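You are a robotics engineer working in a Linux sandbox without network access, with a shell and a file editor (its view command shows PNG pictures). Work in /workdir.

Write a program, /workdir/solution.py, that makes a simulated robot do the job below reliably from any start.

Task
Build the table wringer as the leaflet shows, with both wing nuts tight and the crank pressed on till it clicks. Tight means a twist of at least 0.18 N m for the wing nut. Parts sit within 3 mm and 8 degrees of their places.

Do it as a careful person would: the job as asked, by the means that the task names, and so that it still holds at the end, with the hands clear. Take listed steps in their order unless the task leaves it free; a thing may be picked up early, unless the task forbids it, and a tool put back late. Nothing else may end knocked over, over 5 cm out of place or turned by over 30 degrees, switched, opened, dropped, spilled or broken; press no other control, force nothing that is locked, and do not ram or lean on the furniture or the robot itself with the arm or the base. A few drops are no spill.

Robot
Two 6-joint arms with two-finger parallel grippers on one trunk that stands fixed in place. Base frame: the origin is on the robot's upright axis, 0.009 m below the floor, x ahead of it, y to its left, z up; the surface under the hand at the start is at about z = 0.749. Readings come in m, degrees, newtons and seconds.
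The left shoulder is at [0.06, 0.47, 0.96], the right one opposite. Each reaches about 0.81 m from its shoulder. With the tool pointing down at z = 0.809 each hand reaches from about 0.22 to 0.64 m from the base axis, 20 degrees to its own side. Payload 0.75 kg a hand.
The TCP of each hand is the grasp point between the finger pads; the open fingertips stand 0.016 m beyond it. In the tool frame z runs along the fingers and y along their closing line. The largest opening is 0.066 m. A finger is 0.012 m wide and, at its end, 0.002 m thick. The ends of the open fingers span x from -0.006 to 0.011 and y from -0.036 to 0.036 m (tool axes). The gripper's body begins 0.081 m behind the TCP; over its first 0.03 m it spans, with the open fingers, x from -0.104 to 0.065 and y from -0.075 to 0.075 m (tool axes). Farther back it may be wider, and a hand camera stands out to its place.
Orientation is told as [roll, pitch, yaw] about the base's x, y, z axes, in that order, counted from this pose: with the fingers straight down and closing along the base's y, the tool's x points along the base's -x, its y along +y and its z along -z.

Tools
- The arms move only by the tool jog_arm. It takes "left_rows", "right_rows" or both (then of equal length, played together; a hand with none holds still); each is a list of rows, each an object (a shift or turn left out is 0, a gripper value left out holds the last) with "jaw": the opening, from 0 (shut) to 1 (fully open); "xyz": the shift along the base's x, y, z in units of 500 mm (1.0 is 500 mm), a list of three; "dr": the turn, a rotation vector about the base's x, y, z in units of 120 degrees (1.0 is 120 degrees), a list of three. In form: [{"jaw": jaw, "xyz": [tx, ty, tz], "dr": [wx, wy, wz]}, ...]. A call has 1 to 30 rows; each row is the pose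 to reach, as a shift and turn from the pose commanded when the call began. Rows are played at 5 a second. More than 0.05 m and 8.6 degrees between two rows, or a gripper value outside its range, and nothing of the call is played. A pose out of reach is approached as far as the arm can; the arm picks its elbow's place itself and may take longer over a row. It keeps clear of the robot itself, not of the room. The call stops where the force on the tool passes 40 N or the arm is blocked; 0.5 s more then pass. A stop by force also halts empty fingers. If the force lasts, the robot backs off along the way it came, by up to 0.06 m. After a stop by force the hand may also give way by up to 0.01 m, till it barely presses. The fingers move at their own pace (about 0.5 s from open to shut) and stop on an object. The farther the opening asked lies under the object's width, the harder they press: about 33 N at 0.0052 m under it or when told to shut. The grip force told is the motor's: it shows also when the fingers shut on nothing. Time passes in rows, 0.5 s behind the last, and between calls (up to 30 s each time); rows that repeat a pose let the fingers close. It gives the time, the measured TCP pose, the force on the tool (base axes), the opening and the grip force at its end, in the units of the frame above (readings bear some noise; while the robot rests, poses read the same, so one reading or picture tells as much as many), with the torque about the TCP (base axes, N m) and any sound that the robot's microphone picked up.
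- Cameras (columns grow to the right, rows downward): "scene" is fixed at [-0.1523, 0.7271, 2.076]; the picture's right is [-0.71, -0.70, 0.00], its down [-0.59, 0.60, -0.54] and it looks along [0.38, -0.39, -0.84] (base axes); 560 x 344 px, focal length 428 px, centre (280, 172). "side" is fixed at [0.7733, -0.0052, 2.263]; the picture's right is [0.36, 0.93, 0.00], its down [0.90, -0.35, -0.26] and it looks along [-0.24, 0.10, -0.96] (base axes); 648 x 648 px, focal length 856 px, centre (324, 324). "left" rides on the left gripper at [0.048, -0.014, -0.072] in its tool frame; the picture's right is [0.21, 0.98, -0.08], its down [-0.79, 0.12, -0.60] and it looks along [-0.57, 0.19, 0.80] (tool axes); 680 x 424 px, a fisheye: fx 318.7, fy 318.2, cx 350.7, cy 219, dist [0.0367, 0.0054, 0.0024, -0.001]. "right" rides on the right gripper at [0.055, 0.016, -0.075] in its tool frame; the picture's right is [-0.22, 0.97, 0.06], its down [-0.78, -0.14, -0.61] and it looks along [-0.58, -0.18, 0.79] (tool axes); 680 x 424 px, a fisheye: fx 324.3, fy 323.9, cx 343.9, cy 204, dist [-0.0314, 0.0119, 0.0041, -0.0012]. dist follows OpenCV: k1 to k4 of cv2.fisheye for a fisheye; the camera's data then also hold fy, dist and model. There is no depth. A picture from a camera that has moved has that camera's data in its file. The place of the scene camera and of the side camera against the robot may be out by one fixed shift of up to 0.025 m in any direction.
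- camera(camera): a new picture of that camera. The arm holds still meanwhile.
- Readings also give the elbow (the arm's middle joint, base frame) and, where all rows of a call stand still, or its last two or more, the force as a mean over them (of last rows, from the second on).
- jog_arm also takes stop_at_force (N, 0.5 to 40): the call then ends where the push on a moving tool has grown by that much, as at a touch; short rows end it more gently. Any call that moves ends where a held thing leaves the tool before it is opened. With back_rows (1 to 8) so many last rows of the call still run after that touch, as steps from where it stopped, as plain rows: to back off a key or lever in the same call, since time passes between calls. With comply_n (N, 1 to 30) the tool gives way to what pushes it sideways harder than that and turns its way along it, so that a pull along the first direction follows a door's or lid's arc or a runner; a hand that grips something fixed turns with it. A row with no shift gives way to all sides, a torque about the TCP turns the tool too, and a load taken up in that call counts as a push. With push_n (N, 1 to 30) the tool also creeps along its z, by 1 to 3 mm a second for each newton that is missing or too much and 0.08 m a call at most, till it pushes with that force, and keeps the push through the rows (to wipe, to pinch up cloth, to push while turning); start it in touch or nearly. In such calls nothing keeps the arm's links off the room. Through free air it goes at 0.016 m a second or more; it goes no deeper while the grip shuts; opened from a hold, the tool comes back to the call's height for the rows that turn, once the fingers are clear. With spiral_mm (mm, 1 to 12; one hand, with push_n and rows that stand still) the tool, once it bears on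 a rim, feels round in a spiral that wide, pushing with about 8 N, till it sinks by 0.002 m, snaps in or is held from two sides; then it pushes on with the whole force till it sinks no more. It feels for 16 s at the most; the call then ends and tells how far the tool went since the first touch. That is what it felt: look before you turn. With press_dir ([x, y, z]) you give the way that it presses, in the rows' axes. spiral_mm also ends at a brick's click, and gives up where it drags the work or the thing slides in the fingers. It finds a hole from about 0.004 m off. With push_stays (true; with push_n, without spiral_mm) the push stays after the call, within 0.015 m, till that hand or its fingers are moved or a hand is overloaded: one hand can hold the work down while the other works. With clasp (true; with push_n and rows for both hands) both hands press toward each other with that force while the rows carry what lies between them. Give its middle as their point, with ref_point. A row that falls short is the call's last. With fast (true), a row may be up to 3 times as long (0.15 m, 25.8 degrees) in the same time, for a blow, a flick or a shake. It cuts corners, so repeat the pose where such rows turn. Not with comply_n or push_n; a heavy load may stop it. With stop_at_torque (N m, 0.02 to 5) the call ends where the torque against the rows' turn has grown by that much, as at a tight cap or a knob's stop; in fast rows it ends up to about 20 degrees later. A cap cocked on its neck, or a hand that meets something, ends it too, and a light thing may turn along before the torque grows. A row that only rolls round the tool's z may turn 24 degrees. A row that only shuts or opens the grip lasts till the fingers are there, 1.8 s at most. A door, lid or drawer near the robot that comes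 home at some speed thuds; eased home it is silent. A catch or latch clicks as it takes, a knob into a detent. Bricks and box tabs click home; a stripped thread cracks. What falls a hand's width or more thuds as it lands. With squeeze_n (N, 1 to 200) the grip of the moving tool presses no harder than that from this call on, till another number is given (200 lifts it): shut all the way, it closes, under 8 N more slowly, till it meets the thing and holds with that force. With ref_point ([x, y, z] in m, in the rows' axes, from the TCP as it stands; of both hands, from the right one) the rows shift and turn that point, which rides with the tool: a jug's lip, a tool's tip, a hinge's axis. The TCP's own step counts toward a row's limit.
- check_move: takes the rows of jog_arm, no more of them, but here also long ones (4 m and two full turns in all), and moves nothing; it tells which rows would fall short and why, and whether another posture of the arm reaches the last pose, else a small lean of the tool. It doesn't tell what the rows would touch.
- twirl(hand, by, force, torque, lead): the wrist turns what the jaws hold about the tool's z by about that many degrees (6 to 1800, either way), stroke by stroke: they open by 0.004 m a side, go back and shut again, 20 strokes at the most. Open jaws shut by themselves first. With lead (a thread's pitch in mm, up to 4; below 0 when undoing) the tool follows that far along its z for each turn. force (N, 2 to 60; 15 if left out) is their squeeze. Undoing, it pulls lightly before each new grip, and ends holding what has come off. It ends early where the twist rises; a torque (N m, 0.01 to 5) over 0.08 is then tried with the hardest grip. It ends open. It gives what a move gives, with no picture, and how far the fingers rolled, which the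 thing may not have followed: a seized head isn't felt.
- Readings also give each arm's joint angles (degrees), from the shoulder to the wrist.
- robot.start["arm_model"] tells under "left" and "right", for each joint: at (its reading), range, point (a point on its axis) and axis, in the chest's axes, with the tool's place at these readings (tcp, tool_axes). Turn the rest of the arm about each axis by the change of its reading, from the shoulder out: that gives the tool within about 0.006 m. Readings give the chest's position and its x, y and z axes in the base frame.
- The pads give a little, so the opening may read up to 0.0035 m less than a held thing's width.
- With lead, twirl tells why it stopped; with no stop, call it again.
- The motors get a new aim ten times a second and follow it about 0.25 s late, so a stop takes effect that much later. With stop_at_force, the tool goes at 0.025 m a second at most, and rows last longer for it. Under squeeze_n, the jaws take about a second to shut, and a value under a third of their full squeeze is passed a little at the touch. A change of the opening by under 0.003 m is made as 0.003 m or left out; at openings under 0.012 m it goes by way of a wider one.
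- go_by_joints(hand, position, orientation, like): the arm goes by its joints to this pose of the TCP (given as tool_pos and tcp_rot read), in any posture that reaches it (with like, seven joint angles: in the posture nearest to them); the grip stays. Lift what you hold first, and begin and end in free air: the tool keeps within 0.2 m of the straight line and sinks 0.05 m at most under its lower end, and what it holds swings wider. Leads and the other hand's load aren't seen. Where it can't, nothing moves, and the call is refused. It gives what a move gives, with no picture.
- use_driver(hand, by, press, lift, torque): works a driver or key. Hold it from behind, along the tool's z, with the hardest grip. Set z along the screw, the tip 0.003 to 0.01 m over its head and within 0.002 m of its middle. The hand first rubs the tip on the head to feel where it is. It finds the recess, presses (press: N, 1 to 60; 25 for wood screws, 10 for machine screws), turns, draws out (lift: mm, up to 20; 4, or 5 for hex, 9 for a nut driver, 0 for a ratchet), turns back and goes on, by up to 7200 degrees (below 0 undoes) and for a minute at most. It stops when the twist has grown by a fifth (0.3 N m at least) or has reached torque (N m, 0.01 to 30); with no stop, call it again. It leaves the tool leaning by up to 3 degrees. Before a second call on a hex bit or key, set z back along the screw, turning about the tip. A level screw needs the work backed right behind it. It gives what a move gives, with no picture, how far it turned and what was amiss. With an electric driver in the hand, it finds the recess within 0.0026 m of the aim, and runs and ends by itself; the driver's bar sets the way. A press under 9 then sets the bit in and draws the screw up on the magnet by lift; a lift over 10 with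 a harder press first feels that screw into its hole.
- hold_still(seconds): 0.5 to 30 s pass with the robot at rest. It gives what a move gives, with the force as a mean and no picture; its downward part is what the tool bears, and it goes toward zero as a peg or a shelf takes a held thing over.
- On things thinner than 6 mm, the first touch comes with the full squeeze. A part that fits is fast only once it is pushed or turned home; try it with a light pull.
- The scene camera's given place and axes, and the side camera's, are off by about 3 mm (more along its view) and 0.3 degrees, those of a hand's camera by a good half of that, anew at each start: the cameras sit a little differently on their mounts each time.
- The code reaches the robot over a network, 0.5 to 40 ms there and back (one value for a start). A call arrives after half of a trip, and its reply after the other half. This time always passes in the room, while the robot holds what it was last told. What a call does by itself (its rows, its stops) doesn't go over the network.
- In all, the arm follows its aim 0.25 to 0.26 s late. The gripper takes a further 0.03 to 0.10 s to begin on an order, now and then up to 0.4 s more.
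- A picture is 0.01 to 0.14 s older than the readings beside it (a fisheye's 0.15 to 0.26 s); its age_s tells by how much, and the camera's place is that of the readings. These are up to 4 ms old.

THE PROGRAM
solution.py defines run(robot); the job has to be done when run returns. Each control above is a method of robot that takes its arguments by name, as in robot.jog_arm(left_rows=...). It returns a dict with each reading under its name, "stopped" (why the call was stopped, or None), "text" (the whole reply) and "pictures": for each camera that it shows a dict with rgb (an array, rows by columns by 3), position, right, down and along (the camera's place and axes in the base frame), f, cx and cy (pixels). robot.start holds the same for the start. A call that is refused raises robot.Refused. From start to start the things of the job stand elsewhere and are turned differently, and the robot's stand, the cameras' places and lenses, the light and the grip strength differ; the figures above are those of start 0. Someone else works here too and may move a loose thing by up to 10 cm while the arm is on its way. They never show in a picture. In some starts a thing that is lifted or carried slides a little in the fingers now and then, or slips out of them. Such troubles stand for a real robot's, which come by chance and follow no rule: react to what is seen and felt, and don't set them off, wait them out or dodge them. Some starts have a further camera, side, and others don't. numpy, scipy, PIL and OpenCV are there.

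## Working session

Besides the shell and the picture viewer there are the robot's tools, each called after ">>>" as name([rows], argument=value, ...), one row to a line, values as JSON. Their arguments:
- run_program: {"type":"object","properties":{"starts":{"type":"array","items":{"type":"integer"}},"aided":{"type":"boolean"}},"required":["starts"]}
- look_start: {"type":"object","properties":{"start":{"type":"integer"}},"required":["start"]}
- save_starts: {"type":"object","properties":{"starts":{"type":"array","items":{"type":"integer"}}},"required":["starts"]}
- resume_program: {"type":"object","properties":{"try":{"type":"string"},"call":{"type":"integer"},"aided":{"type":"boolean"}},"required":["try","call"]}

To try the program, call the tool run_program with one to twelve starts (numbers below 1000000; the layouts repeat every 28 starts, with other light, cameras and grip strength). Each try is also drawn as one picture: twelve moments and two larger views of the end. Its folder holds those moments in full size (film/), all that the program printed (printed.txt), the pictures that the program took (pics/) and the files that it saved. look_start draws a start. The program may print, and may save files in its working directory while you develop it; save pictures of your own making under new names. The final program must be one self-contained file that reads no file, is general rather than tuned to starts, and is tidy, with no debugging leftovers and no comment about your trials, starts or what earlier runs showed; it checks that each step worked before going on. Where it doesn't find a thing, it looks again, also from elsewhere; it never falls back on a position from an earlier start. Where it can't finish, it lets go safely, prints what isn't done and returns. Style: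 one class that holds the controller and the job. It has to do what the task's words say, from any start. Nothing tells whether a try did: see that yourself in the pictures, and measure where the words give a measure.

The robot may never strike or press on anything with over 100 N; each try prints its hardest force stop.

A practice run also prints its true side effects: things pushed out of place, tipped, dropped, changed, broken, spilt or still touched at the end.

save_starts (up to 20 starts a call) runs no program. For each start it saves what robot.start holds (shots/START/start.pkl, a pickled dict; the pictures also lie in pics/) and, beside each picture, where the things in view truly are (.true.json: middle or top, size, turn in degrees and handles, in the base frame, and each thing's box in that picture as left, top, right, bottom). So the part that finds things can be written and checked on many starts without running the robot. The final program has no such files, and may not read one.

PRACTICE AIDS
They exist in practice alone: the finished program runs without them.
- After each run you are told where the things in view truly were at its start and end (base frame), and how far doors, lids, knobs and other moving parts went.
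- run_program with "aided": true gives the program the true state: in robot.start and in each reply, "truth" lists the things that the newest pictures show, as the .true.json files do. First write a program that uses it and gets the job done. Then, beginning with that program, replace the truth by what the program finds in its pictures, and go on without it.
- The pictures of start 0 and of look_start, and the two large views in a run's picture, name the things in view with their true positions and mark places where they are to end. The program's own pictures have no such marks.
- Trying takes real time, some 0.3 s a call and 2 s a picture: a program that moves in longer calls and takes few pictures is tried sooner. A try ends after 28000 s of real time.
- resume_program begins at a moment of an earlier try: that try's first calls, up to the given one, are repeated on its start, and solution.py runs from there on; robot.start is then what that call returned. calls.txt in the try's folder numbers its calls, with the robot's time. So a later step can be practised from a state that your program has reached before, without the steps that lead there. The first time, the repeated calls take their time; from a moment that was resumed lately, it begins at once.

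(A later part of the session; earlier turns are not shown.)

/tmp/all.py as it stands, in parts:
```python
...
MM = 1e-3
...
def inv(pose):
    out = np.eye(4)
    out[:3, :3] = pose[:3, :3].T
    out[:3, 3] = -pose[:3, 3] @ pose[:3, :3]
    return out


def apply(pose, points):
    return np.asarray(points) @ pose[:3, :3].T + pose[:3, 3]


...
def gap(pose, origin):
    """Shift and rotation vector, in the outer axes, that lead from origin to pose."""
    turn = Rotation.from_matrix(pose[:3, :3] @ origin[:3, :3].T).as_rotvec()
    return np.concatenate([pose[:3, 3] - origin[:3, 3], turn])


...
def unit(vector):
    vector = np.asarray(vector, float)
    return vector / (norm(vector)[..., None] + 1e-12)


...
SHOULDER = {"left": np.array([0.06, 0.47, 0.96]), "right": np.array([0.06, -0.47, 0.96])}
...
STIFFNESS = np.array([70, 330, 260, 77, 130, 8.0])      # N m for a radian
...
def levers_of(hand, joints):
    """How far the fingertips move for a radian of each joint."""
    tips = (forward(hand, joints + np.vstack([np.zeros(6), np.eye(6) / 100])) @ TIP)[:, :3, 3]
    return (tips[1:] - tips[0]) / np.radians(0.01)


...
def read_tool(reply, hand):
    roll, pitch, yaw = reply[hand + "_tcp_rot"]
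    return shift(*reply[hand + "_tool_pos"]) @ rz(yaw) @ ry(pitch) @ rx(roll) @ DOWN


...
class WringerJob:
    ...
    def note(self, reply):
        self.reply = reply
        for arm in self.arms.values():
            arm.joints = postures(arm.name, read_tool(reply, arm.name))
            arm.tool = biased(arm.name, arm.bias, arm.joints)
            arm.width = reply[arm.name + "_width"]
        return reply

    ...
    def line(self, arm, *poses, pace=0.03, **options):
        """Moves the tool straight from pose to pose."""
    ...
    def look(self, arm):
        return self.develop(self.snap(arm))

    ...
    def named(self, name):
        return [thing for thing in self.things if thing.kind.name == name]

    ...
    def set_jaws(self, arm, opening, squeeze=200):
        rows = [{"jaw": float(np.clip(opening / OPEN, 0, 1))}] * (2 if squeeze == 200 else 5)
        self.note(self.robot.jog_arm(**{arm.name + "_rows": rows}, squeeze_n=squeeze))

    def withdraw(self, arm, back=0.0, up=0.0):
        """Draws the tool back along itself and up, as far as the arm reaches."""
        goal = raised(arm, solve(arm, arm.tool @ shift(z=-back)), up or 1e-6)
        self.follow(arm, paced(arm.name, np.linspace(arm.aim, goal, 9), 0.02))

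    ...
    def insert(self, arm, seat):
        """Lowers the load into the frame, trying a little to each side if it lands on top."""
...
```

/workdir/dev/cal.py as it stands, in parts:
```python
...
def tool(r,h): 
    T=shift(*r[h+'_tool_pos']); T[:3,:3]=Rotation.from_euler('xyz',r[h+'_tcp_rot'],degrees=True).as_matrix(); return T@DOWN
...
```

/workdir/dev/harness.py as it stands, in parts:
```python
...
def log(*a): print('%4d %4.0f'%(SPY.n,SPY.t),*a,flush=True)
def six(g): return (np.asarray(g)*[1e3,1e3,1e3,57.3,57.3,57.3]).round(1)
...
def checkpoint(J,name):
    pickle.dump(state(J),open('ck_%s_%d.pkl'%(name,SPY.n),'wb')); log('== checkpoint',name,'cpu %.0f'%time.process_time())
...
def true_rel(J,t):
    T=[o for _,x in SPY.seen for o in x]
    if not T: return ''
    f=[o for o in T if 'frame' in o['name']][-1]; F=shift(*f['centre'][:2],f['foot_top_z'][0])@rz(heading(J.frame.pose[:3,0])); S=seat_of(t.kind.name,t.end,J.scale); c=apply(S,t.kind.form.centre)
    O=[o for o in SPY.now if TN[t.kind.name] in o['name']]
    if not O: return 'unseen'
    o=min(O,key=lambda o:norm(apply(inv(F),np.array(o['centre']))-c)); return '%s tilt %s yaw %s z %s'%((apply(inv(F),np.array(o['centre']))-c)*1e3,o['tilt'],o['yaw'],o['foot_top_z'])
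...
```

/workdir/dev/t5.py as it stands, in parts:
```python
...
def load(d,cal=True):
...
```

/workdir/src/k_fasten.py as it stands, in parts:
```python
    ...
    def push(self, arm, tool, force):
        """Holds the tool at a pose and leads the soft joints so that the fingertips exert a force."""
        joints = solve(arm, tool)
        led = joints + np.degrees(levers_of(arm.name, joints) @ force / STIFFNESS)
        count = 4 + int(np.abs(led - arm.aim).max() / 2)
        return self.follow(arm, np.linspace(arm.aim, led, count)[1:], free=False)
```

```bash
cd /workdir && cat > dev/x4.py <<'EOF'
RESUME=['/workdir/runs/031_start48/ck_hang_1121.pkl']
def main(J):
    arm=J.arms['left']; base=J.base; seat=J.crank_seat; k=J.scale
    t=J.named('crank')[0]; R=J.named('cream roller')[0]; G=J.named('grey roller')[0]
    corner=np.array([7.0,1,15.5])*MM
    def say(f):
        F=J.reply['left_ft_force']; J.look(arm)
        log(f,F,apply(inv(base)@arm.tool,corner)*1e3/k,true_rel(J,t)[:40],true_rel(J,R)[:18],true_rel(J,G)[:6])
    ori=seat@inv(arm.hold)
    def at(x,y=0,z=80.5):
        T=ori.copy(); T[:3,3]+=np.array([x,y,z])*k*MM-apply(T,corner); return base@T
    say('start')
    J.set_jaws(arm,arm.width+.012); arm.load=None; J.withdraw(arm,back=.03); say('free')
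    J.set_jaws(arm,0)
    J.line(arm,at(212,0,105),pace=.01); say('over')
    J.line(arm,at(212,0,88),pace=.005); J.line(arm,at(208,0,81),pace=.004); say('behind'); checkpoint(J,'behind')
    J.line(arm,at(190),pace=.004,free=False); say('touch')
    for f in (5,9,13,16,19,21):
        x=apply(inv(base)@arm.tool,corner)[0]/k/MM
        J.push(arm,at(x),-base[:3,0]*f); say(f)
    checkpoint(J,'pushed')
EOF
dev/mk dev/harness.py dev/x4.py; cat dev/lg dev/lo dev/tl
```

```text
#!/bin/bash
# dev/lg RUN [extra regex] : short log
for d in /workdir/runs/$1*; do echo "== $d"; grep -E "LEG|SETBACK|STOP|TEXT|SEAT|pulled|missing|Error|Setback|line [0-9]+, in|checkpoint end${2:+|$2}" $d/out.txt | sed 's/  */ /g' | cut -c1-150; done
#!/bin/bash
# lo RUN from to [exclude-regex]
awk -v a=${2:-0} -v b=${3:-99999} '($1+0>=a && $1+0<=b) || $1+0==0' /workdir/runs/$1*/out.txt | grep -Ev "${4:-ZZZ}" | sed 's/  */ /g; s/\. / /g; s/\[ /[/g; s/-0 /0 /g' | cut -c1-200
#!/usr/bin/env python
import sys,cv2,glob,numpy as np
d=sorted(glob.glob('/workdir/runs/'+sys.argv[1]))[-1]; ims=[]
for n in sys.argv[2:]:
    im=cv2.imread(d+'/v%04d.jpg'%int(n)); cv2.putText(im,n,(10,40),0,1.2,(255,255,255),3); ims.append(im)
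c=1 if len(ims)==1 else 2 if len(ims)<=6 else 3
while len(ims)%c: ims.append(ims[0]*0)
im=np.vstack([np.hstack(ims[i:i+c]) for i in range(0,len(ims),c)]); s=min(1,1300/im.shape[1])
cv2.imwrite('/tmp/t.jpg',cv2.resize(im,None,fx=s,fy=s,interpolation=cv2.INTER_AREA),[1,88])
```

>>> resume_program(try="031_start48", call=1121, aided=true)

```text
start 48: the program ran to its end; ended at 1658 s after 24 calls; force stops 0; side effects: wringer crank is still touched; picture: runs/032_start48/film.png
truly, at the start (base frame, m): green wringer frame middle [0.625, 0.071, 0.834], turned -78.0 degrees; white drip pan middle [0.607, 0.304, 0.745], turned -162.0 degrees; wooden bearing block middle [0.528, 0.549, 0.746], turned -169.0 degrees; wooden bearing block middle [0.617, -0.125, 0.746], turned 109.0 degrees; brass pressure block middle [0.424, -0.209, 0.758], turned 139.0 degrees; brass pressure block middle [0.51, -0.143, 0.758], turned -35.0 degrees; red rubber buffer middle [0.447, 0.414, 0.746], turned -173.0 degrees; red rubber buffer middle [0.463, -0.323, 0.746], turned 8.0 degrees; cream drive roller middle [0.481, 0.07, 0.761], turned -7.0 degrees; grey top roller middle [0.403, 0.076, 0.761], turned 177.0 degrees; green top bar middle [0.753, 0.5, 0.743], turned -87.0 degrees; wing nut middle [0.534, -0.306, 0.744], turned -90.0 degrees; wing nut middle [0.577, -0.162, 0.744], turned 31.0 degrees; green wringer crank middle [0.614, -0.315, 0.749], turned 16.0 degrees; wooden roller rest middle [0.438, 0.075, 0.75], turned -93.0 degrees
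truly, at the end (base frame, m): green wringer frame middle [0.516, 0.484, 0.834], turned -68.0 degrees; white drip pan middle [0.518, 0.483, 0.753], turned -68.0 degrees; wooden bearing block middle [0.563, 0.367, 0.802], turned 112.0 degrees; wooden bearing block middle [0.469, 0.602, 0.802], turned -68.0 degrees; brass pressure block middle [0.564, 0.367, 0.874], turned 112.0 degrees; brass pressure block middle [0.469, 0.602, 0.874], turned -68.0 degrees; red rubber buffer middle [0.564, 0.367, 0.895], turned 122.0 degrees; cream drive roller middle [0.517, 0.481, 0.813], turned -158.0 degrees; grey top roller middle [0.514, 0.492, 0.851], turned -158.0 degrees; green top bar middle [0.517, 0.485, 0.912], turned -68.0 degrees; wing nut middle [0.582, 0.374, 0.929], turned -143.0 degrees; wing nut middle [0.488, 0.609, 0.929], turned -120.0 degrees; green wringer crank middle [0.582, 0.314, 0.787], turned -158.0 degrees; wooden roller rest middle [0.434, 0.076, 0.75], turned -93.0 degrees; masking tape middle [0.957, 0.507, 0.749], turned -137.0 degrees
```

```bash
cd /workdir && dev/lo 032; ls runs/032_start48 runs/032_start48/pics | head -50; cat runs/032_start48/printed.txt | tail -5
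```

```text
1121 1637 resumed /workdir/runs/031_start48/ck_hang_1121.pkl
1122 1637 start [2.2, -2.2, 0.2] [162.3 1.3 81.7] [6.2 -13.7 -2.2] tilt 97 yaw 173.0 z [1.3 -0.9 1.4] t [0.9 
1125 1640 free [1.7, -1.3, -3.0] [174.9 -18.7 102.8] [6 -11.5 -3.2] tilt 98 yaw 167.0 z [1.3 -0.9 0.4] t [0.9 
1128 1643 over [-6.6, 5.3, 0.4] [213.1 1.2 111.7] [6 -11.5 -3.2] tilt 98 yaw 167.0 z [1.3 -0.9 0.4] t [0.9 
1131 1646 behind [0.9, -1.6, 1.5] [209.6 0.3 83.4] [6 -11.5 -3.2] tilt 98 yaw 167.0 z [1.3 -0.9 0.4] t [0.9 
1131 1646 == checkpoint behind cpu 1
1133 1648 touch [7.9, -8.6, -4.4] [200.3 -7 76.2] [4.6 -9.8 -4.2] tilt 98 yaw 165.0 z [0 [0.4 -0.5 0.4] t [0.9 
1135 1650 5 [-4.3, 0.3, 1.0] [195.9 2 80.2] [0.9 -2.9 -3.2] tilt 96 yaw 154.0 z [0 [-0.9 -1.1 0.4] t [0 0
1137 1651 9 [10.1, -12.1, -3.4] [188.9 3.7 76.3] [-1.7 -4 -0.2] tilt 90 yaw -159.0 z [0 [-0.9 -1.1 0.4] t [-0.9 
1139 1653 13 [9.4, -13.6, -2.8] [180.2 3.8 77.1] [-9.3 -4 -0.2] tilt 90 yaw -158.0 z [0 [-8.1 -0.2 0.4] t [-8.2 
1141 1654 16 [12.7, -20.4, -2.7] [180.2 1.2 80.1] [-9.3 -4 -0.2] tilt 90 yaw -158.0 z [0 [-8.1 -0.2 0.4] t [-8.2 
1143 1656 19 [10.1, -21.0, 0.2] [179.9 0.2 80.2] [-9.3 -4 -0.2] tilt 90 yaw -158.0 z [0 [-8.1 -0.2 0.4] t [-8.2 
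1145 1657 21 [13.1, -25.0, -1.0] [179.6 -0.1 79 ] [-9.3 -4 -0.2] tilt 90 yaw -158.0 z [0 [-8.1 -0.2 0.4] t [-8.2 
1145 1657 == checkpoint pushed cpu 1
1145 1657 == checkpoint end cpu 1
runs/032_start48:
calls.txt
ck_behind_1131.pkl
ck_end_1145.pkl
ck_pushed_1145.pkl
film
film.png
moves.txt
out.txt
pics
printed.txt
solution.py
views.pkl

runs/032_start48/pics:
1192_left.json
1192_left.png
1193_left.json
1193_left.png
1196_left.json
1196_left.png
1199_left.json
1199_left.png
1202_left.json
1202_left.png
1204_left.json
1204_left.png
1206_left.json
1206_left.png
1208_left.json
1208_left.png
1210_left.json
1210_left.png
1212_left.json
1212_left.png
1214_left.json
1214_left.png
1216_left.json
1216_left.png
```

```bash
cd /workdir && tail -22 runs/032_start48/calls.txt | cut -c1-200; python - <<'EOF'
import cv2,numpy as np
ims=[cv2.imread('runs/032_start48/pics/%d_left.png'%n) for n in (1202,1206,1208,1216)]
cv2.imwrite('/tmp/t.jpg',np.vstack([np.hstack(ims[:2]),np.hstack(ims[2:])]))
EOF
```

```text
1124 1639.7 s jog_arm
1125 1639.9 s camera
1126 1641.1 s jog_arm
1127 1642.8 s jog_arm
1128 1643.0 s camera
1129 1644.8 s jog_arm
1130 1645.9 s jog_arm
1131 1646.2 s camera
1132 1648.1 s jog_arm
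1133 1648.4 s camera
1134 1649.8 s jog_arm
1135 1650.0 s camera
1136 1651.2 s jog_arm
1137 1651.4 s camera
1138 1652.8 s jog_arm
1139 1653.0 s camera
1140 1654.4 s jog_arm
1141 1654.7 s camera
1142 1655.8 s jog_arm
1143 1656.1 s camera
1144 1657.3 s jog_arm
1145 1657.5 s camera
```

View /tmp/t.jpg

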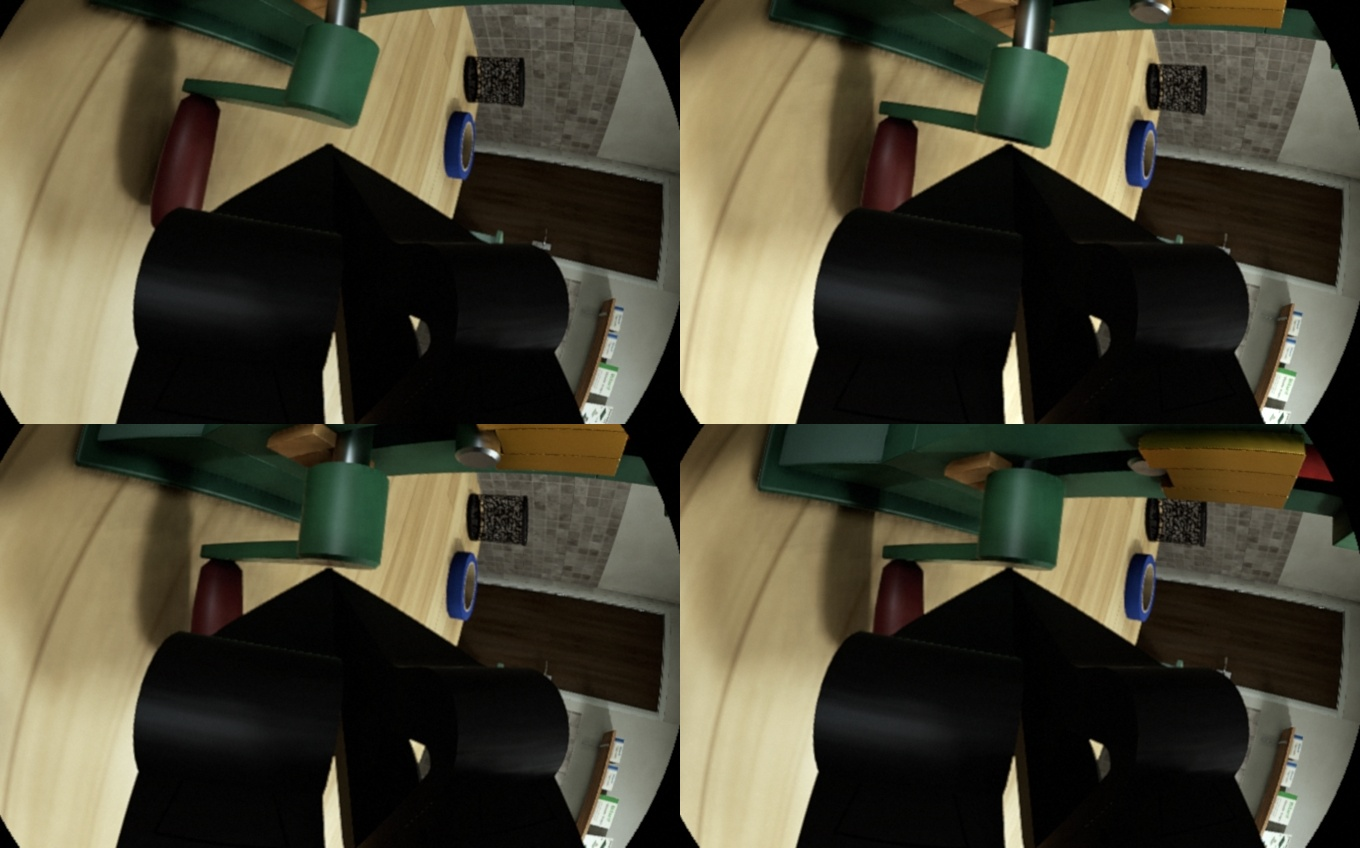

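```bash
cd /workdir && cat > dev/x4.py <<'EOF'
RESUME=['/workdir/runs/032_start48/ck_pushed_1145.pkl']
def main(J):
    arm=J.arms['left']; base=J.base; seat=J.crank_seat; k=J.scale
    t=J.named('crank')[0]; R=J.named('cream roller')[0]; G=J.named('grey roller')[0]
    corner=np.array([7.0,1,15.5])*MM
    def say(f):
        F=J.reply['left_ft_force']; J.look(arm); fr=[o for o in SPY.now if 'frame' in o['name']][0]
        log(f,F,apply(inv(base)@arm.tool,corner)*1e3/k,true_rel(J,t)[:40],true_rel(J,R)[:18],true_rel(J,G)[:6],fr['centre'],fr['yaw'])
    ori=seat@inv(arm.hold)
    def at(x,y=0,z=80.5):
        T=ori.copy(); T[:3,3]+=np.array([x,y,z])*k*MM-apply(T,corner); return base@T
    say('start')
    for f in (10,0):
        J.push(arm,at(180),-base[:3,0]*f); say(f)
    J.line(arm,at(195),pace=.004); J.note(J.robot.hold_still(seconds=2)); say('off')
    J.line(arm,at(181),pace=.004,free=False); say('touch')
    for f in (9,18,21,24,27,30):
        x=apply(inv(base)@arm.tool,corner)[0]/k/MM
        s=J.push(arm,at(x),-base[:3,0]*f); say(f)
        if s: break
    J.push(arm,at(180),-base[:3,0]*18); say(18)
    L=levers_of('left',arm.joints); d=unit(L.T/STIFFNESS@L@-base[:3,0]); c=d@-base[:3,0]; log('dir',d,c)
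    for f in (22,26,30,34):
        J.note(J.robot.jog_arm(left_rows=[{}]*10,push_n=float(min(30,f*c)),press_dir=d.tolist(),push_stays=True)); say(('n',f))
EOF
dev/mk dev/harness.py dev/x4.py
```

```text
(no output)
```

>>> resume_program(try="032_start48", call=1145, aided=true)

```text
start 48: the program ran to its end; ended at 1696 s after 32 calls; force stops 0; side effects: wringer block is still touched; picture: runs/033_start48/film.png
truly, at the start (base frame, m): green wringer frame middle [0.625, 0.071, 0.834], turned -78.0 degrees; white drip pan middle [0.607, 0.304, 0.745], turned -162.0 degrees; wooden bearing block middle [0.528, 0.549, 0.746], turned -169.0 degrees; wooden bearing block middle [0.617, -0.125, 0.746], turned 109.0 degrees; brass pressure block middle [0.424, -0.209, 0.758], turned 139.0 degrees; brass pressure block middle [0.51, -0.143, 0.758], turned -35.0 degrees; red rubber buffer middle [0.447, 0.414, 0.746], turned -173.0 degrees; red rubber buffer middle [0.463, -0.323, 0.746], turned 8.0 degrees; cream drive roller middle [0.481, 0.07, 0.761], turned -7.0 degrees; grey top roller middle [0.403, 0.076, 0.761], turned 177.0 degrees; green top bar middle [0.753, 0.5, 0.743], turned -87.0 degrees; wing nut middle [0.534, -0.306, 0.744], turned -90.0 degrees; wing nut middle [0.577, -0.162, 0.744], turned 31.0 degrees; green wringer crank middle [0.614, -0.315, 0.749], turned 16.0 degrees; wooden roller rest middle [0.438, 0.075, 0.75], turned -93.0 degrees
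truly, at the end (base frame, m): green wringer frame middle [0.519, 0.485, 0.834], turned -67.0 degrees; white drip pan middle [0.521, 0.484, 0.753], turned -67.0 degrees; wooden bearing block middle [0.57, 0.369, 0.803], turned 113.0 degrees; wooden bearing block middle [0.469, 0.602, 0.802], turned -67.0 degrees; brass pressure block middle [0.569, 0.369, 0.874], turned 113.0 degrees; brass pressure block middle [0.469, 0.602, 0.874], turned -67.0 degrees; cream drive roller middle [0.521, 0.482, 0.814], turned -156.0 degrees; grey top roller middle [0.517, 0.493, 0.851], turned -156.0 degrees; green top bar middle [0.52, 0.486, 0.912], turned -67.0 degrees; wing nut middle [0.588, 0.377, 0.929], turned -141.0 degrees; wing nut middle [0.488, 0.609, 0.929], turned -119.0 degrees; green wringer crank middle [0.594, 0.315, 0.784], turned 94.0 degrees; wooden roller rest middle [0.434, 0.076, 0.75], turned -93.0 degrees; masking tape middle [0.957, 0.507, 0.749], turned -137.0 degrees
```

```bash
cd /workdir && dev/lo 033
```

```text
1145 1658 resumed /workdir/runs/032_start48/ck_pushed_1145.pkl
1146 1658 start [11.6, -24.9, -0.2] [182 -1.8 79.6] [-9.3 -4 -0.2] tilt 90 yaw -163.0 z [0 [-8.1 -0.2 0.4] t [-8.2 [0.516, 0.484, 0.834] -68.0
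1148 1660 10 [-3.3, 2.4, 0.7] [224.6 -12.3 93.1] [-8.9 -3.1 -0.2] tilt 91 yaw -167.0 z [0 [-8.1 -0.2 0.4] t [-8.2 [0.516, 0.484, 0.834] -68.0
1150 1661 0 [-4.3, 2.8, 1.0] [260.6 -28.2 101.5] [-8.9 -3.1 -0.2] tilt 91 yaw -167.0 z [0 [-8.1 -0.2 0.4] t [-8.2 [0.516, 0.484, 0.834] -68.0
1153 1666 off [-6.0, 6.0, 1.5] [270.4 -30.1 88.8] [-8.9 -3.1 -0.2] tilt 91 yaw -167.0 z [0 [-8.1 -0.2 0.4] t [-8.2 [0.516, 0.484, 0.834] -68.0
1155 1672 touch [5.4, -3.5, -3.5] [210.1 -19.9 79.8] [-8.9 -3.1 -0.2] tilt 91 yaw -167.0 z [0 [-8.1 -0.2 0.4] t [-8.2 [0.516, 0.484, 0.834] -68.0
1157 1674 9 [-6.0, 4.8, 2.0] [209 -2.6 82.8] [-8.9 -3.1 -0.2] tilt 91 yaw -167.0 z [0 [-8.1 -0.2 0.4] t [-8.2 [0.516, 0.484, 0.834] -68.0
1159 1675 18 [4.2, -4.6, -1.4] [181.2 3.5 73.3] [-9.3 -4 -0.2] tilt 90 yaw -159.0 z [0 [-8.1 -0.2 0.4] t [-8.2 [0.516, 0.484, 0.834] -68.0
1161 1678 21 [11.7, -18.0, -2.0] [180.2 -13.1 82 ] [-9.3 -4 -0.2] tilt 90 yaw -158.0 z [0 [-8.1 -0.2 0.4] t [-8.2 [0.516, 0.484, 0.834] -68.0
1163 1679 24 [-0.5, -11.6, -1.9] [156.5 -13.5 77.4] [-9.9 4.9 0.8] tilt 90 yaw 23.0 z [0.7 [-9 0.2 0.4] t [-8.5 [0.517, 0.484, 0.834] -68.0
1165 1681 27 [12.1, -20.7, -3.2] [147 -16.6 84.3] [-8.1 -1.3 -1.2] tilt 93 yaw 97.0 z [0.7 [-8.1 -0.2 1.4] t [-8.5 [0.517, 0.484, 0.834] -68.0
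1166 1683 STOP jog_arm stopped in row 4 (left hand): the arm was blocked (hand on something outside); the commanded pose is now the measured one
1167 1683 30 [1.1, -0.7, -0.4] [148.3 -21.6 87.9] [-8.1 -1.3 -1.2] tilt 93 yaw 98.0 z [0.7 [-8.1 -0.2 1.4] t [-8.5 [0.517, 0.484, 0.834] -68.0
1169 1686 18 [-24.2, -3.5, 9.4] [153.5 -7.8 73.1] [-8 22.5 7.8] tilt 90 yaw 28.0 z [0.7 [-8.1 -0.2 1.4] t [-8 [0.519, 0.485, 0.834] -67.0
1169 1686 dir [0.1 1 -0.1] 0.8957906440890323
1170 1688 STOP jog_arm stopped in row 8 (left hand): the arm was blocked (hand on something outside); the commanded pose is now the measured one
1170 1688 TEXT left joints allow a turn about the tool's z of: [170.0, -170.0]
1170 1688 TEXT stops so far: 11, the hardest at 40 N
1170 1688 TEXT stopped in row 8 (left hand): the arm was blocked (hand on something outside); the commanded pose is now the measured one
1171 1688 ('n', 22) [-1.8, 0.7, 0.5] [154.5 -4.7 65 ] [-7.6 28.8 13.8] tilt 94 yaw 27.0 z [0.7 [-7.7 0.7 1.4] t [-8.2 [0.519, 0.485, 0.834] -67.0
1172 1691 TEXT left joints allow a turn about the tool's z of: [170.0, -170.0]
1172 1691 TEXT stops so far: 11, the hardest at 40 N
1173 1691 ('n', 26) [5.1, -16.6, -2.7] [150.1 -3.4 55.7] [-5.3 3 -2.2] tilt 95 yaw 105.0 z [0 [-7.7 0.7 1.4] t [-8.2 [0.519, 0.485, 0.834] -67.0
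1174 1693 STOP jog_arm stopped in row 5 (left hand): the arm was blocked (hand on something outside); the commanded pose is now the measured one
1174 1693 TEXT left joints allow a turn about the tool's z of: [170.0, -170.0]
1174 1693 TEXT stops so far: 12, the hardest at 40 N
1174 1693 TEXT stopped in row 5 (left hand): the arm was blocked (hand on something outside); the commanded pose is now the measured one
1175 1693 ('n', 30) [-3.1, 1.7, 2.1] [151.4 -3.8 56.1] [-5.3 3 -2.2] tilt 96 yaw 99.0 z [0.7 [-7.7 0.7 1.4] t [-8.2 [0.519, 0.485, 0.834] -67.0
1176 1695 TEXT left joints allow a turn about the tool's z of: [180.0, -170.0]
1176 1695 TEXT stops so far: 12, the hardest at 40 N
1177 1695 ('n', 34) [1.1, -16.6, 0.5] [149.1 -2.6 48.6] [-5.8 4.3 -3.2] tilt 96 yaw 94.0 z [0.7 [-7.7 0.7 1.4] t [-8.2 [0.519, 0.485, 0.834] -67.0
1177 1695 == checkpoint end cpu 1
```

```bash
cd /workdir && cat > dev/x4.py <<'EOF'
RESUME=['/workdir/runs/032_start48/ck_behind_1131.pkl']
def main(J):
    arm=J.arms['left']; base=J.base; seat=J.crank_seat; k=J.scale
    t=J.named('crank')[0]; R=J.named('cream roller')[0]; G=J.named('grey roller')[0]
    corner=np.array([7.0,1,15.5])*MM
    def say(f):
        F=J.reply['left_ft_force']; J.look(arm); fr=[o for o in SPY.now if 'frame' in o['name']][0]
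        log(f,F,apply(inv(base)@arm.tool,corner)*1e3/k,true_rel(J,t)[:40],true_rel(J,R)[:18],true_rel(J,G)[:6],fr['centre'],fr['yaw'])
    ori=seat@inv(arm.hold)
    def at(x,y=0,z=80.5):
        T=ori.copy(); T[:3,3]+=np.array([x,y,z])*k*MM-apply(T,corner); return base@T
    say('start')
    J.line(arm,at(190),pace=.004,free=False); say('touch')
    for f in (5,9,13,18,21,23,25,27,29,31,33):
        x=apply(inv(base)@arm.tool,corner)[0]/k/MM
        s=J.push(arm,at(x),-base[:3,0]*f); say(f)
        if s: break
    else:
        for f in (20,10,0): J.push(arm,at(x),-base[:3,0]*f)
    J.line(arm,at(195),pace=.004); J.note(J.robot.hold_still(seconds=2)); say('off')
EOF
dev/mk dev/harness.py dev/x4.py
```

```text
(no output)
```

>>> resume_program(try="032_start48", call=1131, aided=true)

```text
start 48: the program ran to its end; ended at 1662 s after 18 calls; force stops 0; side effects: the hand isn't clear of wringer drive; picture: runs/034_start48/film.png
truly, at the start (base frame, m): green wringer frame middle [0.625, 0.071, 0.834], turned -78.0 degrees; white drip pan middle [0.607, 0.304, 0.745], turned -162.0 degrees; wooden bearing block middle [0.528, 0.549, 0.746], turned -169.0 degrees; wooden bearing block middle [0.617, -0.125, 0.746], turned 109.0 degrees; brass pressure block middle [0.424, -0.209, 0.758], turned 139.0 degrees; brass pressure block middle [0.51, -0.143, 0.758], turned -35.0 degrees; red rubber buffer middle [0.447, 0.414, 0.746], turned -173.0 degrees; red rubber buffer middle [0.463, -0.323, 0.746], turned 8.0 degrees; cream drive roller middle [0.481, 0.07, 0.761], turned -7.0 degrees; grey top roller middle [0.403, 0.076, 0.761], turned 177.0 degrees; green top bar middle [0.753, 0.5, 0.743], turned -87.0 degrees; wing nut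 middle [0.534, -0.306, 0.744], turned -90.0 degrees; wing nut middle [0.577, -0.162, 0.744], turned 31.0 degrees; green wringer crank middle [0.614, -0.315, 0.749], turned 16.0 degrees; wooden roller rest middle [0.438, 0.075, 0.75], turned -93.0 degrees
truly, at the end (base frame, m): green wringer frame middle [0.516, 0.484, 0.834], turned -68.0 degrees; white drip pan middle [0.518, 0.483, 0.753], turned -68.0 degrees; wooden bearing block middle [0.563, 0.367, 0.802], turned 112.0 degrees; wooden bearing block middle [0.469, 0.602, 0.802], turned -68.0 degrees; brass pressure block middle [0.564, 0.367, 0.874], turned 112.0 degrees; brass pressure block middle [0.469, 0.602, 0.874], turned -68.0 degrees; red rubber buffer middle [0.564, 0.367, 0.895], turned 122.0 degrees; cream drive roller middle [0.517, 0.481, 0.813], turned -158.0 degrees; grey top roller middle [0.514, 0.492, 0.851], turned -158.0 degrees; green top bar middle [0.517, 0.485, 0.912], turned -68.0 degrees; wing nut middle [0.582, 0.374, 0.929], turned -143.0 degrees; wing nut middle [0.488, 0.609, 0.929], turned -120.0 degrees; green wringer crank middle [0.583, 0.314, 0.787], turned -167.0 degrees; wooden roller rest middle [0.434, 0.076, 0.75], turned -93.0 degrees; masking tape middle [0.957, 0.507, 0.749], turned -137.0 degrees
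```

```bash
cd /workdir && dev/lo 034
```

```text
1131 1646 resumed /workdir/runs/032_start48/ck_behind_1131.pkl
1132 1646 start [0.7, -1.6, 1.8] [209.4 0.3 83.5] [6 -11.5 -3.2] tilt 98 yaw 167.0 z [1.3 -0.9 0.4] t [0.9 [0.517, 0.484, 0.834] -68.0
1134 1648 touch [7.7, -8.6, -4.2] [200.8 -6.3 76.8] [5 -8.9 -4.2] tilt 98 yaw 164.0 z [0 [0.4 -0.5 0.4] t [0.9 [0.517, 0.484, 0.834] -68.0
1136 1650 5 [-4.8, 1.9, 2.2] [190.9 6.2 80.7] [-0.4 -3.4 -0.2] tilt 91 yaw -171.0 z [0 [-0.9 -1.1 0.4] t [0 0 [0.517, 0.484, 0.834] -68.0
1138 1652 9 [10.3, -14.1, -2.4] [188.9 0.8 77.5] [-1.7 -4 -0.2] tilt 90 yaw -159.0 z [0 [-0.9 -1.1 0.4] t [-0.9 [0.517, 0.484, 0.834] -68.0
1140 1653 13 [4.5, -12.6, -2.2] [180.2 1.6 77.3] [-9.3 -4 -0.2] tilt 90 yaw -158.0 z [0 [-8.1 -0.2 0.4] t [-8.2 [0.516, 0.484, 0.834] -68.0
1142 1655 18 [13.8, -23.3, -2.3] [179.9 1.8 81.2] [-9.3 -4 -0.2] tilt 90 yaw -158.0 z [0 [-8.1 -0.2 0.4] t [-8.2 [0.516, 0.484, 0.834] -68.0
1144 1656 21 [13.3, -24.7, -2.1] [179.6 1.1 80.7] [-9.3 -4 -0.2] tilt 90 yaw -158.0 z [0 [-8.1 -0.2 0.4] t [-8.2 [0.516, 0.484, 0.834] -68.0
1145 1658 STOP jog_arm stopped in row 3 (left hand): the arm was blocked (hand on something outside); the commanded pose is now the measured one
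1146 1658 23 [-1.2, 0.5, 0.1] [181.8 -1.4 80.2] [-9.3 -4 -0.2] tilt 90 yaw -162.0 z [0 [-8.1 -0.2 0.4] t [-8.2 [0.516, 0.484, 0.834] -68.0
1149 1662 off [-5.6, 4.4, 1.2] [191.5 2.2 79.7] [-8.9 -3.1 -0.2] tilt 91 yaw -167.0 z [0 [-8.1 -0.2 0.4] t [-8.2 [0.516, 0.484, 0.834] -68.0
1149 1662 == checkpoint end cpu 1
```

```bash
cd /workdir && ls runs | tail -22 | tr '\n' ' '; cat dev/x5.py; grep -l "leaflet" runs/02[6-9]*/out.txt; for r in runs/02[6-9]*; do echo $r $(ls $r | tr '\n' ' ' | cut -c1-200) $(ls $r/pics | wc -l); done; ls runs/005_start2 runs/009_start18 | tr '\n' ' '; python - <<'EOF'
import json,glob
for o in json.load(open(sorted(glob.glob('shots/20/pics/*.true.json'))[0])) :
    print(o)
EOF
```

```text
018_start29 018_start33 018_start35 019_start28 019_start33 019_start35 019_start48 020_start48 021_start48 022_start48 023_start48 024_start48 025_start48 026_start48 027_start48 028_start48 029_start48 030_start48 031_start48 032_start48 033_start48 034_start48 RESUME=['/workdir/runs/025_start48/ck_nuts_1080.pkl']
def main(J):
    L=J.named('leaflet')[0]; s=L.kind.form.high[0]/.215; face=L.pose@shift(0,-.098*s,0)@rx(60); ground=J.ground(); k=0
    for u,v in [(-.16,.05),(-.055,.05),(.055,.05),(.16,.05),(.16,.14),(.16,.225),(-.16,.14)]:
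        spot=face@shift(u*s,v*s); best=[]
        way,slope,roll,far=np.reshape(np.meshgrid(np.arange(0,360,45),(0,15,30,42),np.arange(0,360,30),(.125,.15,.18,.22)),(4,-1))
        cams=spot@rz(way)@ry(slope)@shift(z=far)@DOWN@rz(roll)
        for arm in J.arms.values():
            T=cams@rx(-14)@inv(arm.mount); c=effort(arm,T,OPEN,ground,0)+60*far+slope/15+np.where(headroom(ground,apply_each(T,finger_points(OPEN)))[:,3]>0,0,np.inf); best.append((c.min(),arm.name,T[c.argmin()]))
        c,h,T=min(best); log(c,h)
        if np.isinf(c): continue
        J.travel(J.arms[h],T,OPEN); w=J.look(J.arms[h]); y,x=np.mgrid[.06:-.06:-.0003,-.068:.068:.0003]
        P=project(w.lens,apply(inv(w.pose)@spot,np.dstack([x,y,0*x]).reshape(-1,3))).reshape(*x.shape,2).astype(np.float32)
        cv2.imwrite('leaf%d.png'%k,cv2.remap(np.ascontiguousarray(w.rgb[...,::-1]),P[...,0],P[...,1],cv2.INTER_CUBIC)); k+=1
runs/026_start48 calls.txt ck_crank_1105.pkl ck_end_1207.pkl ck_slipped_1199.pkl film film.png moves.txt out.txt pics printed.txt solution.py v1083.jpg v1085.jpg v1090.jpg v1092.jpg v1099.jpg v1101.jpg v1105.jpg v1107 106
runs/027_start48 calls.txt ck_end_1136.pkl ck_pressed_1135.pkl film film.png moves.txt out.txt pics printed.txt solution.py v1107.jpg v1136.jpg views.pkl 34
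runs/028_start48 calls.txt ck_end_1113.pkl ck_pressed_1112.pkl film film.png moves.txt out.txt pics printed.txt solution.py v1106.jpg v1113.jpg views.pkl 12
runs/029_start48 calls.txt ck_end_1095.pkl film film.png leaf0.png leaf1.png leaf2.png leaf3.png leaf4.png leaf5.png leaf6.png moves.txt out.txt pics printed.txt solution.py views.pkl 16
runs/005_start2: calls.txt film film.png log.pkl out.txt pics printed.txt solution.py  runs/009_start18: calls.txt film film.png log.pkl moves.pkl out.txt pics printed.txt solution.py time_s
things
```

```bash
cd /workdir && python - <<'EOF'
import json,glob,cv2,numpy as np
for o in json.load(open(sorted(glob.glob('shots/20/pics/*scene.true.json'))[0]))['things'] :
    if any(w in o['name'] for w in('crank','cream','leaf')): print(o)
ims=[cv2.imread('runs/029_start48/leaf%d.png'%n) for n in (0,1,2,3,4,5)]
cv2.imwrite('/tmp/t.jpg',np.vstack([np.hstack(ims[:3]),np.hstack(ims[3:])]))
EOF
```

```text
{'name': 'cream drive roller', 'centre': [0.481, 0.07, 0.761], 'size': [0.038, 0.038, 0.315], 'yaw': -7.0, 'tilt': 90, 'foot_top_z': [0.739, 0.783], 'box': [242, 150, 259, 228]}
{'name': 'green wringer crank', 'centre': [0.614, -0.315, 0.749], 'size': [0.076, 0.024, 0.083], 'yaw': 16.0, 'tilt': 86, 'foot_top_z': [0.73, 0.768], 'box': [316, 283, 368, 310]}
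```

View /tmp/t.jpg

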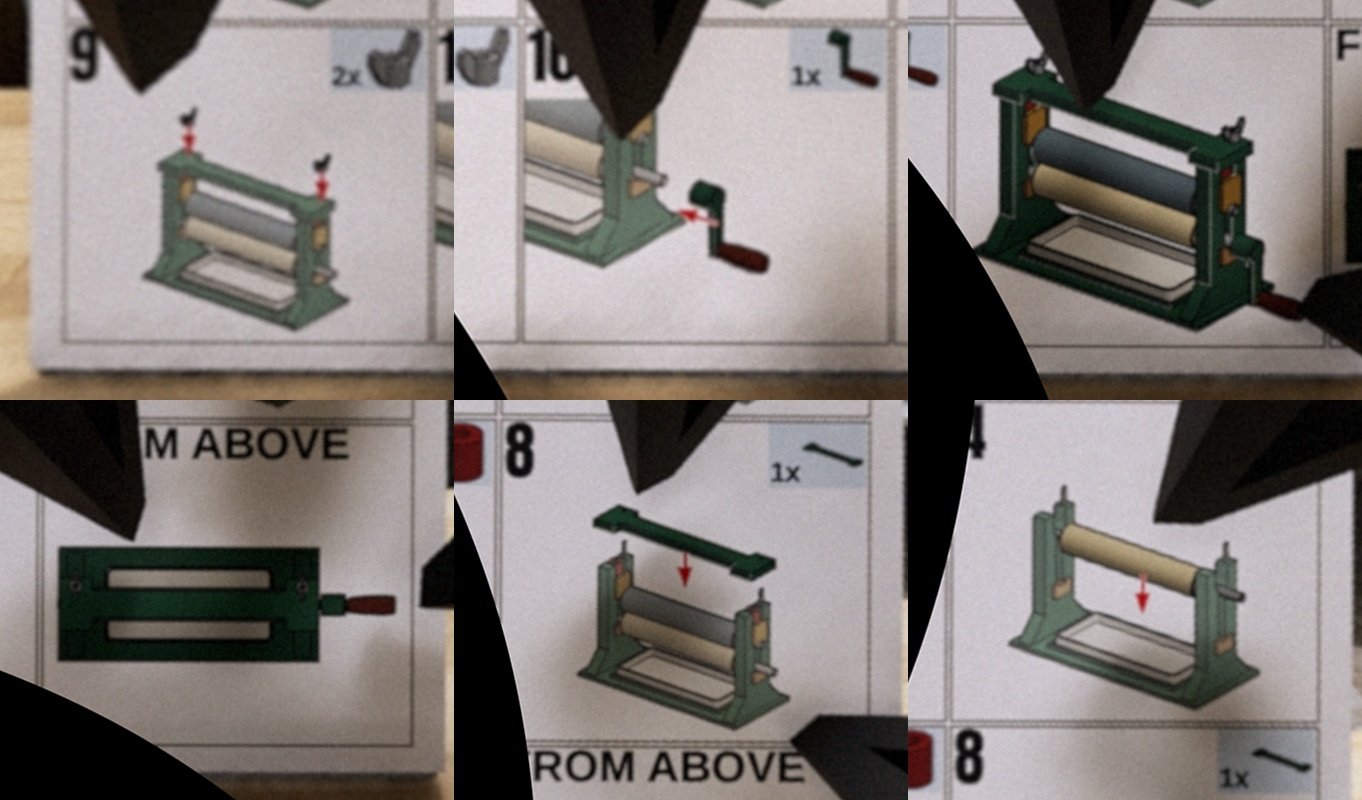

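```bash
cd /workdir && python - <<'EOF'
import json,glob,cv2,numpy as np,pickle,sys
for s in range(0,40,2):
  for f in sorted(glob.glob('shots/%d/pics/*scene.true.json'%s))[:1]:
    print(s,end=' ')
    for o in json.load(open(f))['things'] :
      if 'roller' in o['name'] and 'rest' not in o['name']: print(o['name'][:5],o['size'][0],o['yaw'],o['tilt'],round(o['foot_top_z'][1]-o['foot_top_z'][0],3),end=' | ')
      if 'frame' in o['name']: print('frame',o['yaw'],end=' | ')
    print()
sys.path.insert(0,'dev')
from types import SimpleNamespace
V,S=pickle.load(open('runs/034_start48/views.pkl','rb'))
for n,T in S:
    print(n,[(o['name'][:7],o['yaw'],o['tilt'],o['foot_top_z']) for o in T if 'cream' in o['name'] or 'crank' in o['name']])
print(S[-1][1][-3:])
EOF
```

```text
0 frame 168.0 | cream 0.04 -11.0 90 0.047 | grey  0.04 178.0 90 0.047 | 
2 frame -76.0 | cream 0.038 -1.0 90 0.044 | grey  0.038 179.0 90 0.044 | 
4 frame 38.0 | cream 0.041 -7.0 90 0.049 | grey  0.041 173.0 90 0.049 | 
6 frame -102.0 | cream 0.042 178.0 90 0.049 | grey  0.042 -2.0 90 0.049 | 
8 frame -109.0 | cream 0.038 3.0 90 0.044 | grey  0.038 3.0 90 0.044 | 
10 frame 36.0 | cream 0.04 -16.0 90 0.048 | grey  0.04 -16.0 90 0.048 | 
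12 frame 93.0 | cream 0.04 3.0 90 0.047 | grey  0.04 -177.0 90 0.047 | 
14 frame 73.0 | cream 0.043 18.0 91 0.057 | grey  0.043 -175.0 90 0.05 | 
16 frame -99.0 | cream 0.042 -16.0 90 0.05 | grey  0.042 164.0 90 0.05 | 
18 frame -97.0 | cream 0.043 -32.0 89 0.056 | grey  0.043 175.0 90 0.051 | 
20 frame -78.0 | cream 0.038 -7.0 90 0.044 | grey  0.038 177.0 90 0.044 | 
22 frame -96.0 | cream 0.039 -17.0 90 0.047 | grey  0.039 162.0 90 0.047 | 
24 frame -113.0 | cream 0.043 -7.0 90 0.05 | grey  0.043 173.0 90 0.05 | 
26 frame -91.0 | cream 0.042 12.0 90 0.05 | grey  0.042 8.0 90 0.05 | 
28 frame 168.0 | cream 0.04 -11.0 90 0.047 | grey  0.04 178.0 90 0.047 | 
30 frame -76.0 | cream 0.038 -1.0 90 0.044 | grey  0.038 179.0 90 0.044 | 
32 frame 38.0 | cream 0.041 -7.0 90 0.049 | grey  0.041 173.0 90 0.049 | 
34 frame -102.0 | cream 0.042 178.0 90 0.049 | grey  0.042 -2.0 90 0.049 | 
36 frame -109.0 | cream 0.038 3.0 90 0.044 | grey  0.038 3.0 90 0.044 | 
38 frame 36.0 | cream 0.04 -16.0 90 0.048 | grey  0.04 -16.0 90 0.048 | 
0 [('cream d', -158.0, 90, [0.792, 0.835]), ('green w', 167.0, 98, [0.738, 0.829])]
1132 [('cream d', -158.0, 90, [0.792, 0.835]), ('green w', 167.0, 98, [0.738, 0.829])]
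1133 [('cream d', -158.0, 90, [0.792, 0.835]), ('green w', 163.0, 99, [0.738, 0.828])]
1134 [('cream d', -158.0, 90, [0.792, 0.835]), ('green w', 164.0, 98, [0.738, 0.828])]
1135 [('cream d', -158.0, 90, [0.792, 0.835]), ('green w', 157.0, 96, [0.741, 0.827])]
1136 [('cream d', -158.0, 90, [0.792, 0.835]), ('green w', -171.0, 91, [0.747, 0.826])]
1137 [('cream d', -158.0, 90, [0.792, 0.835]), ('green w', -159.0, 90, [0.748, 0.826])]
1138 [('cream d', -158.0, 90, [0.792, 0.835]), ('green w', -159.0, 90, [0.748, 0.826])]
1139 [('cream d', -158.0, 90, [0.792, 0.835]), ('green w', -158.0, 90, [0.748, 0.826])]
1140 [('cream d', -158.0, 90, [0.792, 0.835]), ('green w', -158.0, 90, [0.748, 0.826])]
1141 [('cream d', -158.0, 90, [0.792, 0.835]), ('green w', -158.0, 90, [0.748, 0.826])]
1142 [('cream d', -158.0, 90, [0.792, 0.835]), ('green w', -158.0, 90, [0.748, 0.826])]
1143 [('cream d', -158.0, 90, [0.792, 0.835]), ('green w', -158.0, 90, [0.748, 0.826])]
1144 [('cream d', -158.0, 90, [0.792, 0.835]), ('green w', -158.0, 90, [0.748, 0.826])]
1145 [('cream d', -158.0, 90, [0.792, 0.835]), ('green w', -162.0, 90, [0.748, 0.826])]
1146 [('cream d', -158.0, 90, [0.792, 0.835]), ('green w', -162.0, 90, [0.748, 0.826])]
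1147 [('cream d', -158.0, 90, [0.792, 0.835]), ('green w', -167.0, 91, [0.747, 0.826])]
1148 [('cream d', -158.0, 90, [0.792, 0.835]), ('green w', -167.0, 91, [0.747, 0.826])]
1149 [('cream d', -158.0, 90, [0.792, 0.835]), ('green w', -167.0, 91, [0.747, 0.826])]
[{'name': 'green wringer crank', 'centre': [0.583, 0.314, 0.787], 'size': [0.076, 0.024, 0.083], 'yaw': -167.0, 'tilt': 91, 'foot_top_z': [0.747, 0.826]}, {'name': 'wooden roller rest', 'centre': [0.434, 0.076, 0.75], 'size': [0.265, 0.109, 0.026], 'yaw': -93.0, 'tilt': 0, 'foot_top_z': [0.737, 0.763]}, {'name': 'masking tape', 'centre': [0.957, 0.507, 0.749], 'size': [0.104, 0.104, 0.023], 'yaw': -137.0, 'tilt': 0, 'foot_top_z': [0.737, 0.76]}]
```

```bash
cd /workdir && cat > dev/x4.py <<'EOF'
RESUME=['/workdir/runs/032_start48/ck_behind_1131.pkl']
def main(J):
    arm=J.arms['left']; base=J.base; seat=J.crank_seat; k=J.scale
    t=J.named('crank')[0]; R=J.named('cream roller')[0]; G=J.named('grey roller')[0]
    corner=np.array([7.0,1,15.5])*MM
    def say(f):
        F=J.reply['left_ft_force']; J.look(arm); fr=[o for o in SPY.now if 'frame' in o['name']][0]
        log(f,F,apply(inv(base)@arm.tool,corner)*1e3/k,true_rel(J,t)[:40],true_rel(J,R)[:18],true_rel(J,G)[:6],fr['centre'],fr['yaw'])
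    ori=seat@inv(arm.hold)
    def at(x,y=0,z=80.5):
        T=ori.copy(); T[:3,3]+=np.array([x,y,z])*k*MM-apply(T,corner); return base@T
    J.line(arm,at(190),pace=.004,free=False); say('touch')
    rad=np.append(unit(arm.tool[:2,3]-SHOULDER['left'][:2]),0)
    for f,g in ((5,0),(9,0),(13,0),(19,0),(19,5),(18,10),(18,14),(18,18),(18,21)):
        x=apply(inv(base)@arm.tool,corner)[0]/k/MM
        s=J.push(arm,at(x),-base[:3,0]*f-rad*g); say((f,g)); log('offset',six(gap(arm.command,read_tool(J.reply,'left'))))
        if s: break
    else:
        print(J.reply['text'])
        for f in (10,0): J.push(arm,at(x),-base[:3,0]*f)
    J.line(arm,at(195),pace=.004); J.note(J.robot.hold_still(seconds=2)); say('off')
EOF
dev/mk dev/harness.py dev/x4.py
```

```text
(no output)
```

>>> resume_program(try="032_start48", call=1131, aided=true)

```text
start 48: the program ran to its end; ended at 1664 s after 19 calls; force stops 0; side effects: the hand isn't clear of wringer crank; picture: runs/035_start48/film.png
truly, at the start (base frame, m): green wringer frame middle [0.625, 0.071, 0.834], turned -78.0 degrees; white drip pan middle [0.607, 0.304, 0.745], turned -162.0 degrees; wooden bearing block middle [0.528, 0.549, 0.746], turned -169.0 degrees; wooden bearing block middle [0.617, -0.125, 0.746], turned 109.0 degrees; brass pressure block middle [0.424, -0.209, 0.758], turned 139.0 degrees; brass pressure block middle [0.51, -0.143, 0.758], turned -35.0 degrees; red rubber buffer middle [0.447, 0.414, 0.746], turned -173.0 degrees; red rubber buffer middle [0.463, -0.323, 0.746], turned 8.0 degrees; cream drive roller middle [0.481, 0.07, 0.761], turned -7.0 degrees; grey top roller middle [0.403, 0.076, 0.761], turned 177.0 degrees; green top bar middle [0.753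, 0.5, 0.743], turned -87.0 degrees; wing nut middle [0.534, -0.306, 0.744], turned -90.0 degrees; wing nut middle [0.577, -0.162, 0.744], turned 31.0 degrees; green wringer crank middle [0.614, -0.315, 0.749], turned 16.0 degrees; wooden roller rest middle [0.438, 0.075, 0.75], turned -93.0 degrees
truly, at the end (base frame, m): green wringer frame middle [0.516, 0.484, 0.834], turned -68.0 degrees; white drip pan middle [0.518, 0.483, 0.753], turned -68.0 degrees; wooden bearing block middle [0.564, 0.367, 0.802], turned 112.0 degrees; wooden bearing block middle [0.469, 0.602, 0.802], turned -68.0 degrees; brass pressure block middle [0.564, 0.367, 0.874], turned 112.0 degrees; brass pressure block middle [0.469, 0.602, 0.874], turned -68.0 degrees; red rubber buffer middle [0.564, 0.367, 0.895], turned 122.0 degrees; cream drive roller middle [0.517, 0.481, 0.813], turned -158.0 degrees; grey top roller middle [0.514, 0.492, 0.851], turned -158.0 degrees; green top bar middle [0.517, 0.485, 0.912], turned -68.0 degrees; wing nut middle [0.582, 0.374, 0.929], turned -143.0 degrees; wing nut middle [0.488, 0.609, 0.929], turned -120.0 degrees; green wringer crank middle [0.585, 0.314, 0.785], turned 108.0 degrees; wooden roller rest middle [0.434, 0.076, 0.75], turned -93.0 degrees; masking tape middle [0.957, 0.507, 0.749], turned -137.0 degrees
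```

```bash
cd /workdir && dev/lo 035
```

```text
1131 1646 resumed /workdir/runs/032_start48/ck_behind_1131.pkl
1133 1648 touch [8.7, -8.6, -3.6] [200.6 -6.9 76.5] [4.6 -9.8 -4.2] tilt 98 yaw 165.0 z [0 [0.4 -0.5 0.4] t [0.9 [0.517, 0.484, 0.834] -68.0
1135 1650 (5, 0) [-3.5, -0.7, 1.2] [191.2 5.1 80.4] [-0.4 -3.4 -0.2] tilt 91 yaw -172.0 z [0 [-0.9 -1.1 0.4] t [0 0 [0.517, 0.484, 0.834] -68.0
1135 1650 offset [7.3 12.5 7.3 -0.2 -0.9 2.2]
1137 1651 (9, 0) [9.5, -13.0, -2.5] [188.8 1.1 78.1] [-1.7 -4 -0.2] tilt 90 yaw -159.0 z [0 [-0.9 -1.1 0.4] t [-0.9 [0.517, 0.484, 0.834] -68.0
1137 1651 offset [8.6 27.4 16.7 -0.1 -1.3 3.5]
1139 1653 (13, 0) [10.7, -14.7, -2.9] [180.3 4.5 78.1] [-9.3 -4 -0.2] tilt 90 yaw -158.0 z [0 [-8.1 -0.2 0.4] t [-8.2 [0.516, 0.484, 0.834] -68.0
1139 1653 offset [9 35.7 15.3 0.2 -1.2 4.6]
1141 1654 (19, 0) [14.3, -23.7, -2.5] [179.9 2 81.2] [-9.3 -4 -0.2] tilt 90 yaw -158.0 z [0 [-8.1 -0.2 0.4] t [-8.2 [0.516, 0.484, 0.834] -68.0
1141 1654 offset [8.7 63.7 10.2 1.1 -0.2 7.6]
1143 1656 (19, 5) [7.0, -20.6, 1.5] [179.9 -3.6 77.4] [-9.3 -4 -0.2] tilt 90 yaw -158.0 z [0 [-8.1 -0.2 0.4] t [-8.2 [0.516, 0.484, 0.834] -68.0
1143 1656 offset [4.9 70.1 -1.4 1.7 1.5 8.7]
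1145 1657 (18, 10) [9.0, -21.7, 1.6] [179.9 -6.6 75.9] [-9.3 -4 -0.2] tilt 90 yaw -158.0 z [0 [-8.1 -0.2 0.4] t [-8.2 [0.516, 0.484, 0.834] -68.0
1145 1657 offset [3.4 67.8 -2.7 1.9 1.7 8.5]
1146 1659 STOP jog_arm stopped in row 3 (left hand): the arm was blocked (hand on something outside); the commanded pose is now the measured one
1147 1659 (18, 14) [0.8, -1.6, -0.4] [180.4 -12.1 73.5] [-8.5 -2.2 -1.2] tilt 92 yaw 177.0 z [0 [-8.1 -0.2 0.4] t [-8.2 [0.516, 0.484, 0.834] -68.0
1147 1659 offset [4.5 -3.6 12.5 -0.7 -1.6 0.1]
1150 1664 off [-5.8, 3.7, 1.7] [194.3 0.7 79.9] [-8.1 -1.3 -2.2] tilt 94 yaw 108.0 z [0 [-8.1 -0.2 0.4] t [-8.2 [0.516, 0.484, 0.834] -68.0
1150 1664 == checkpoint end cpu 1
```

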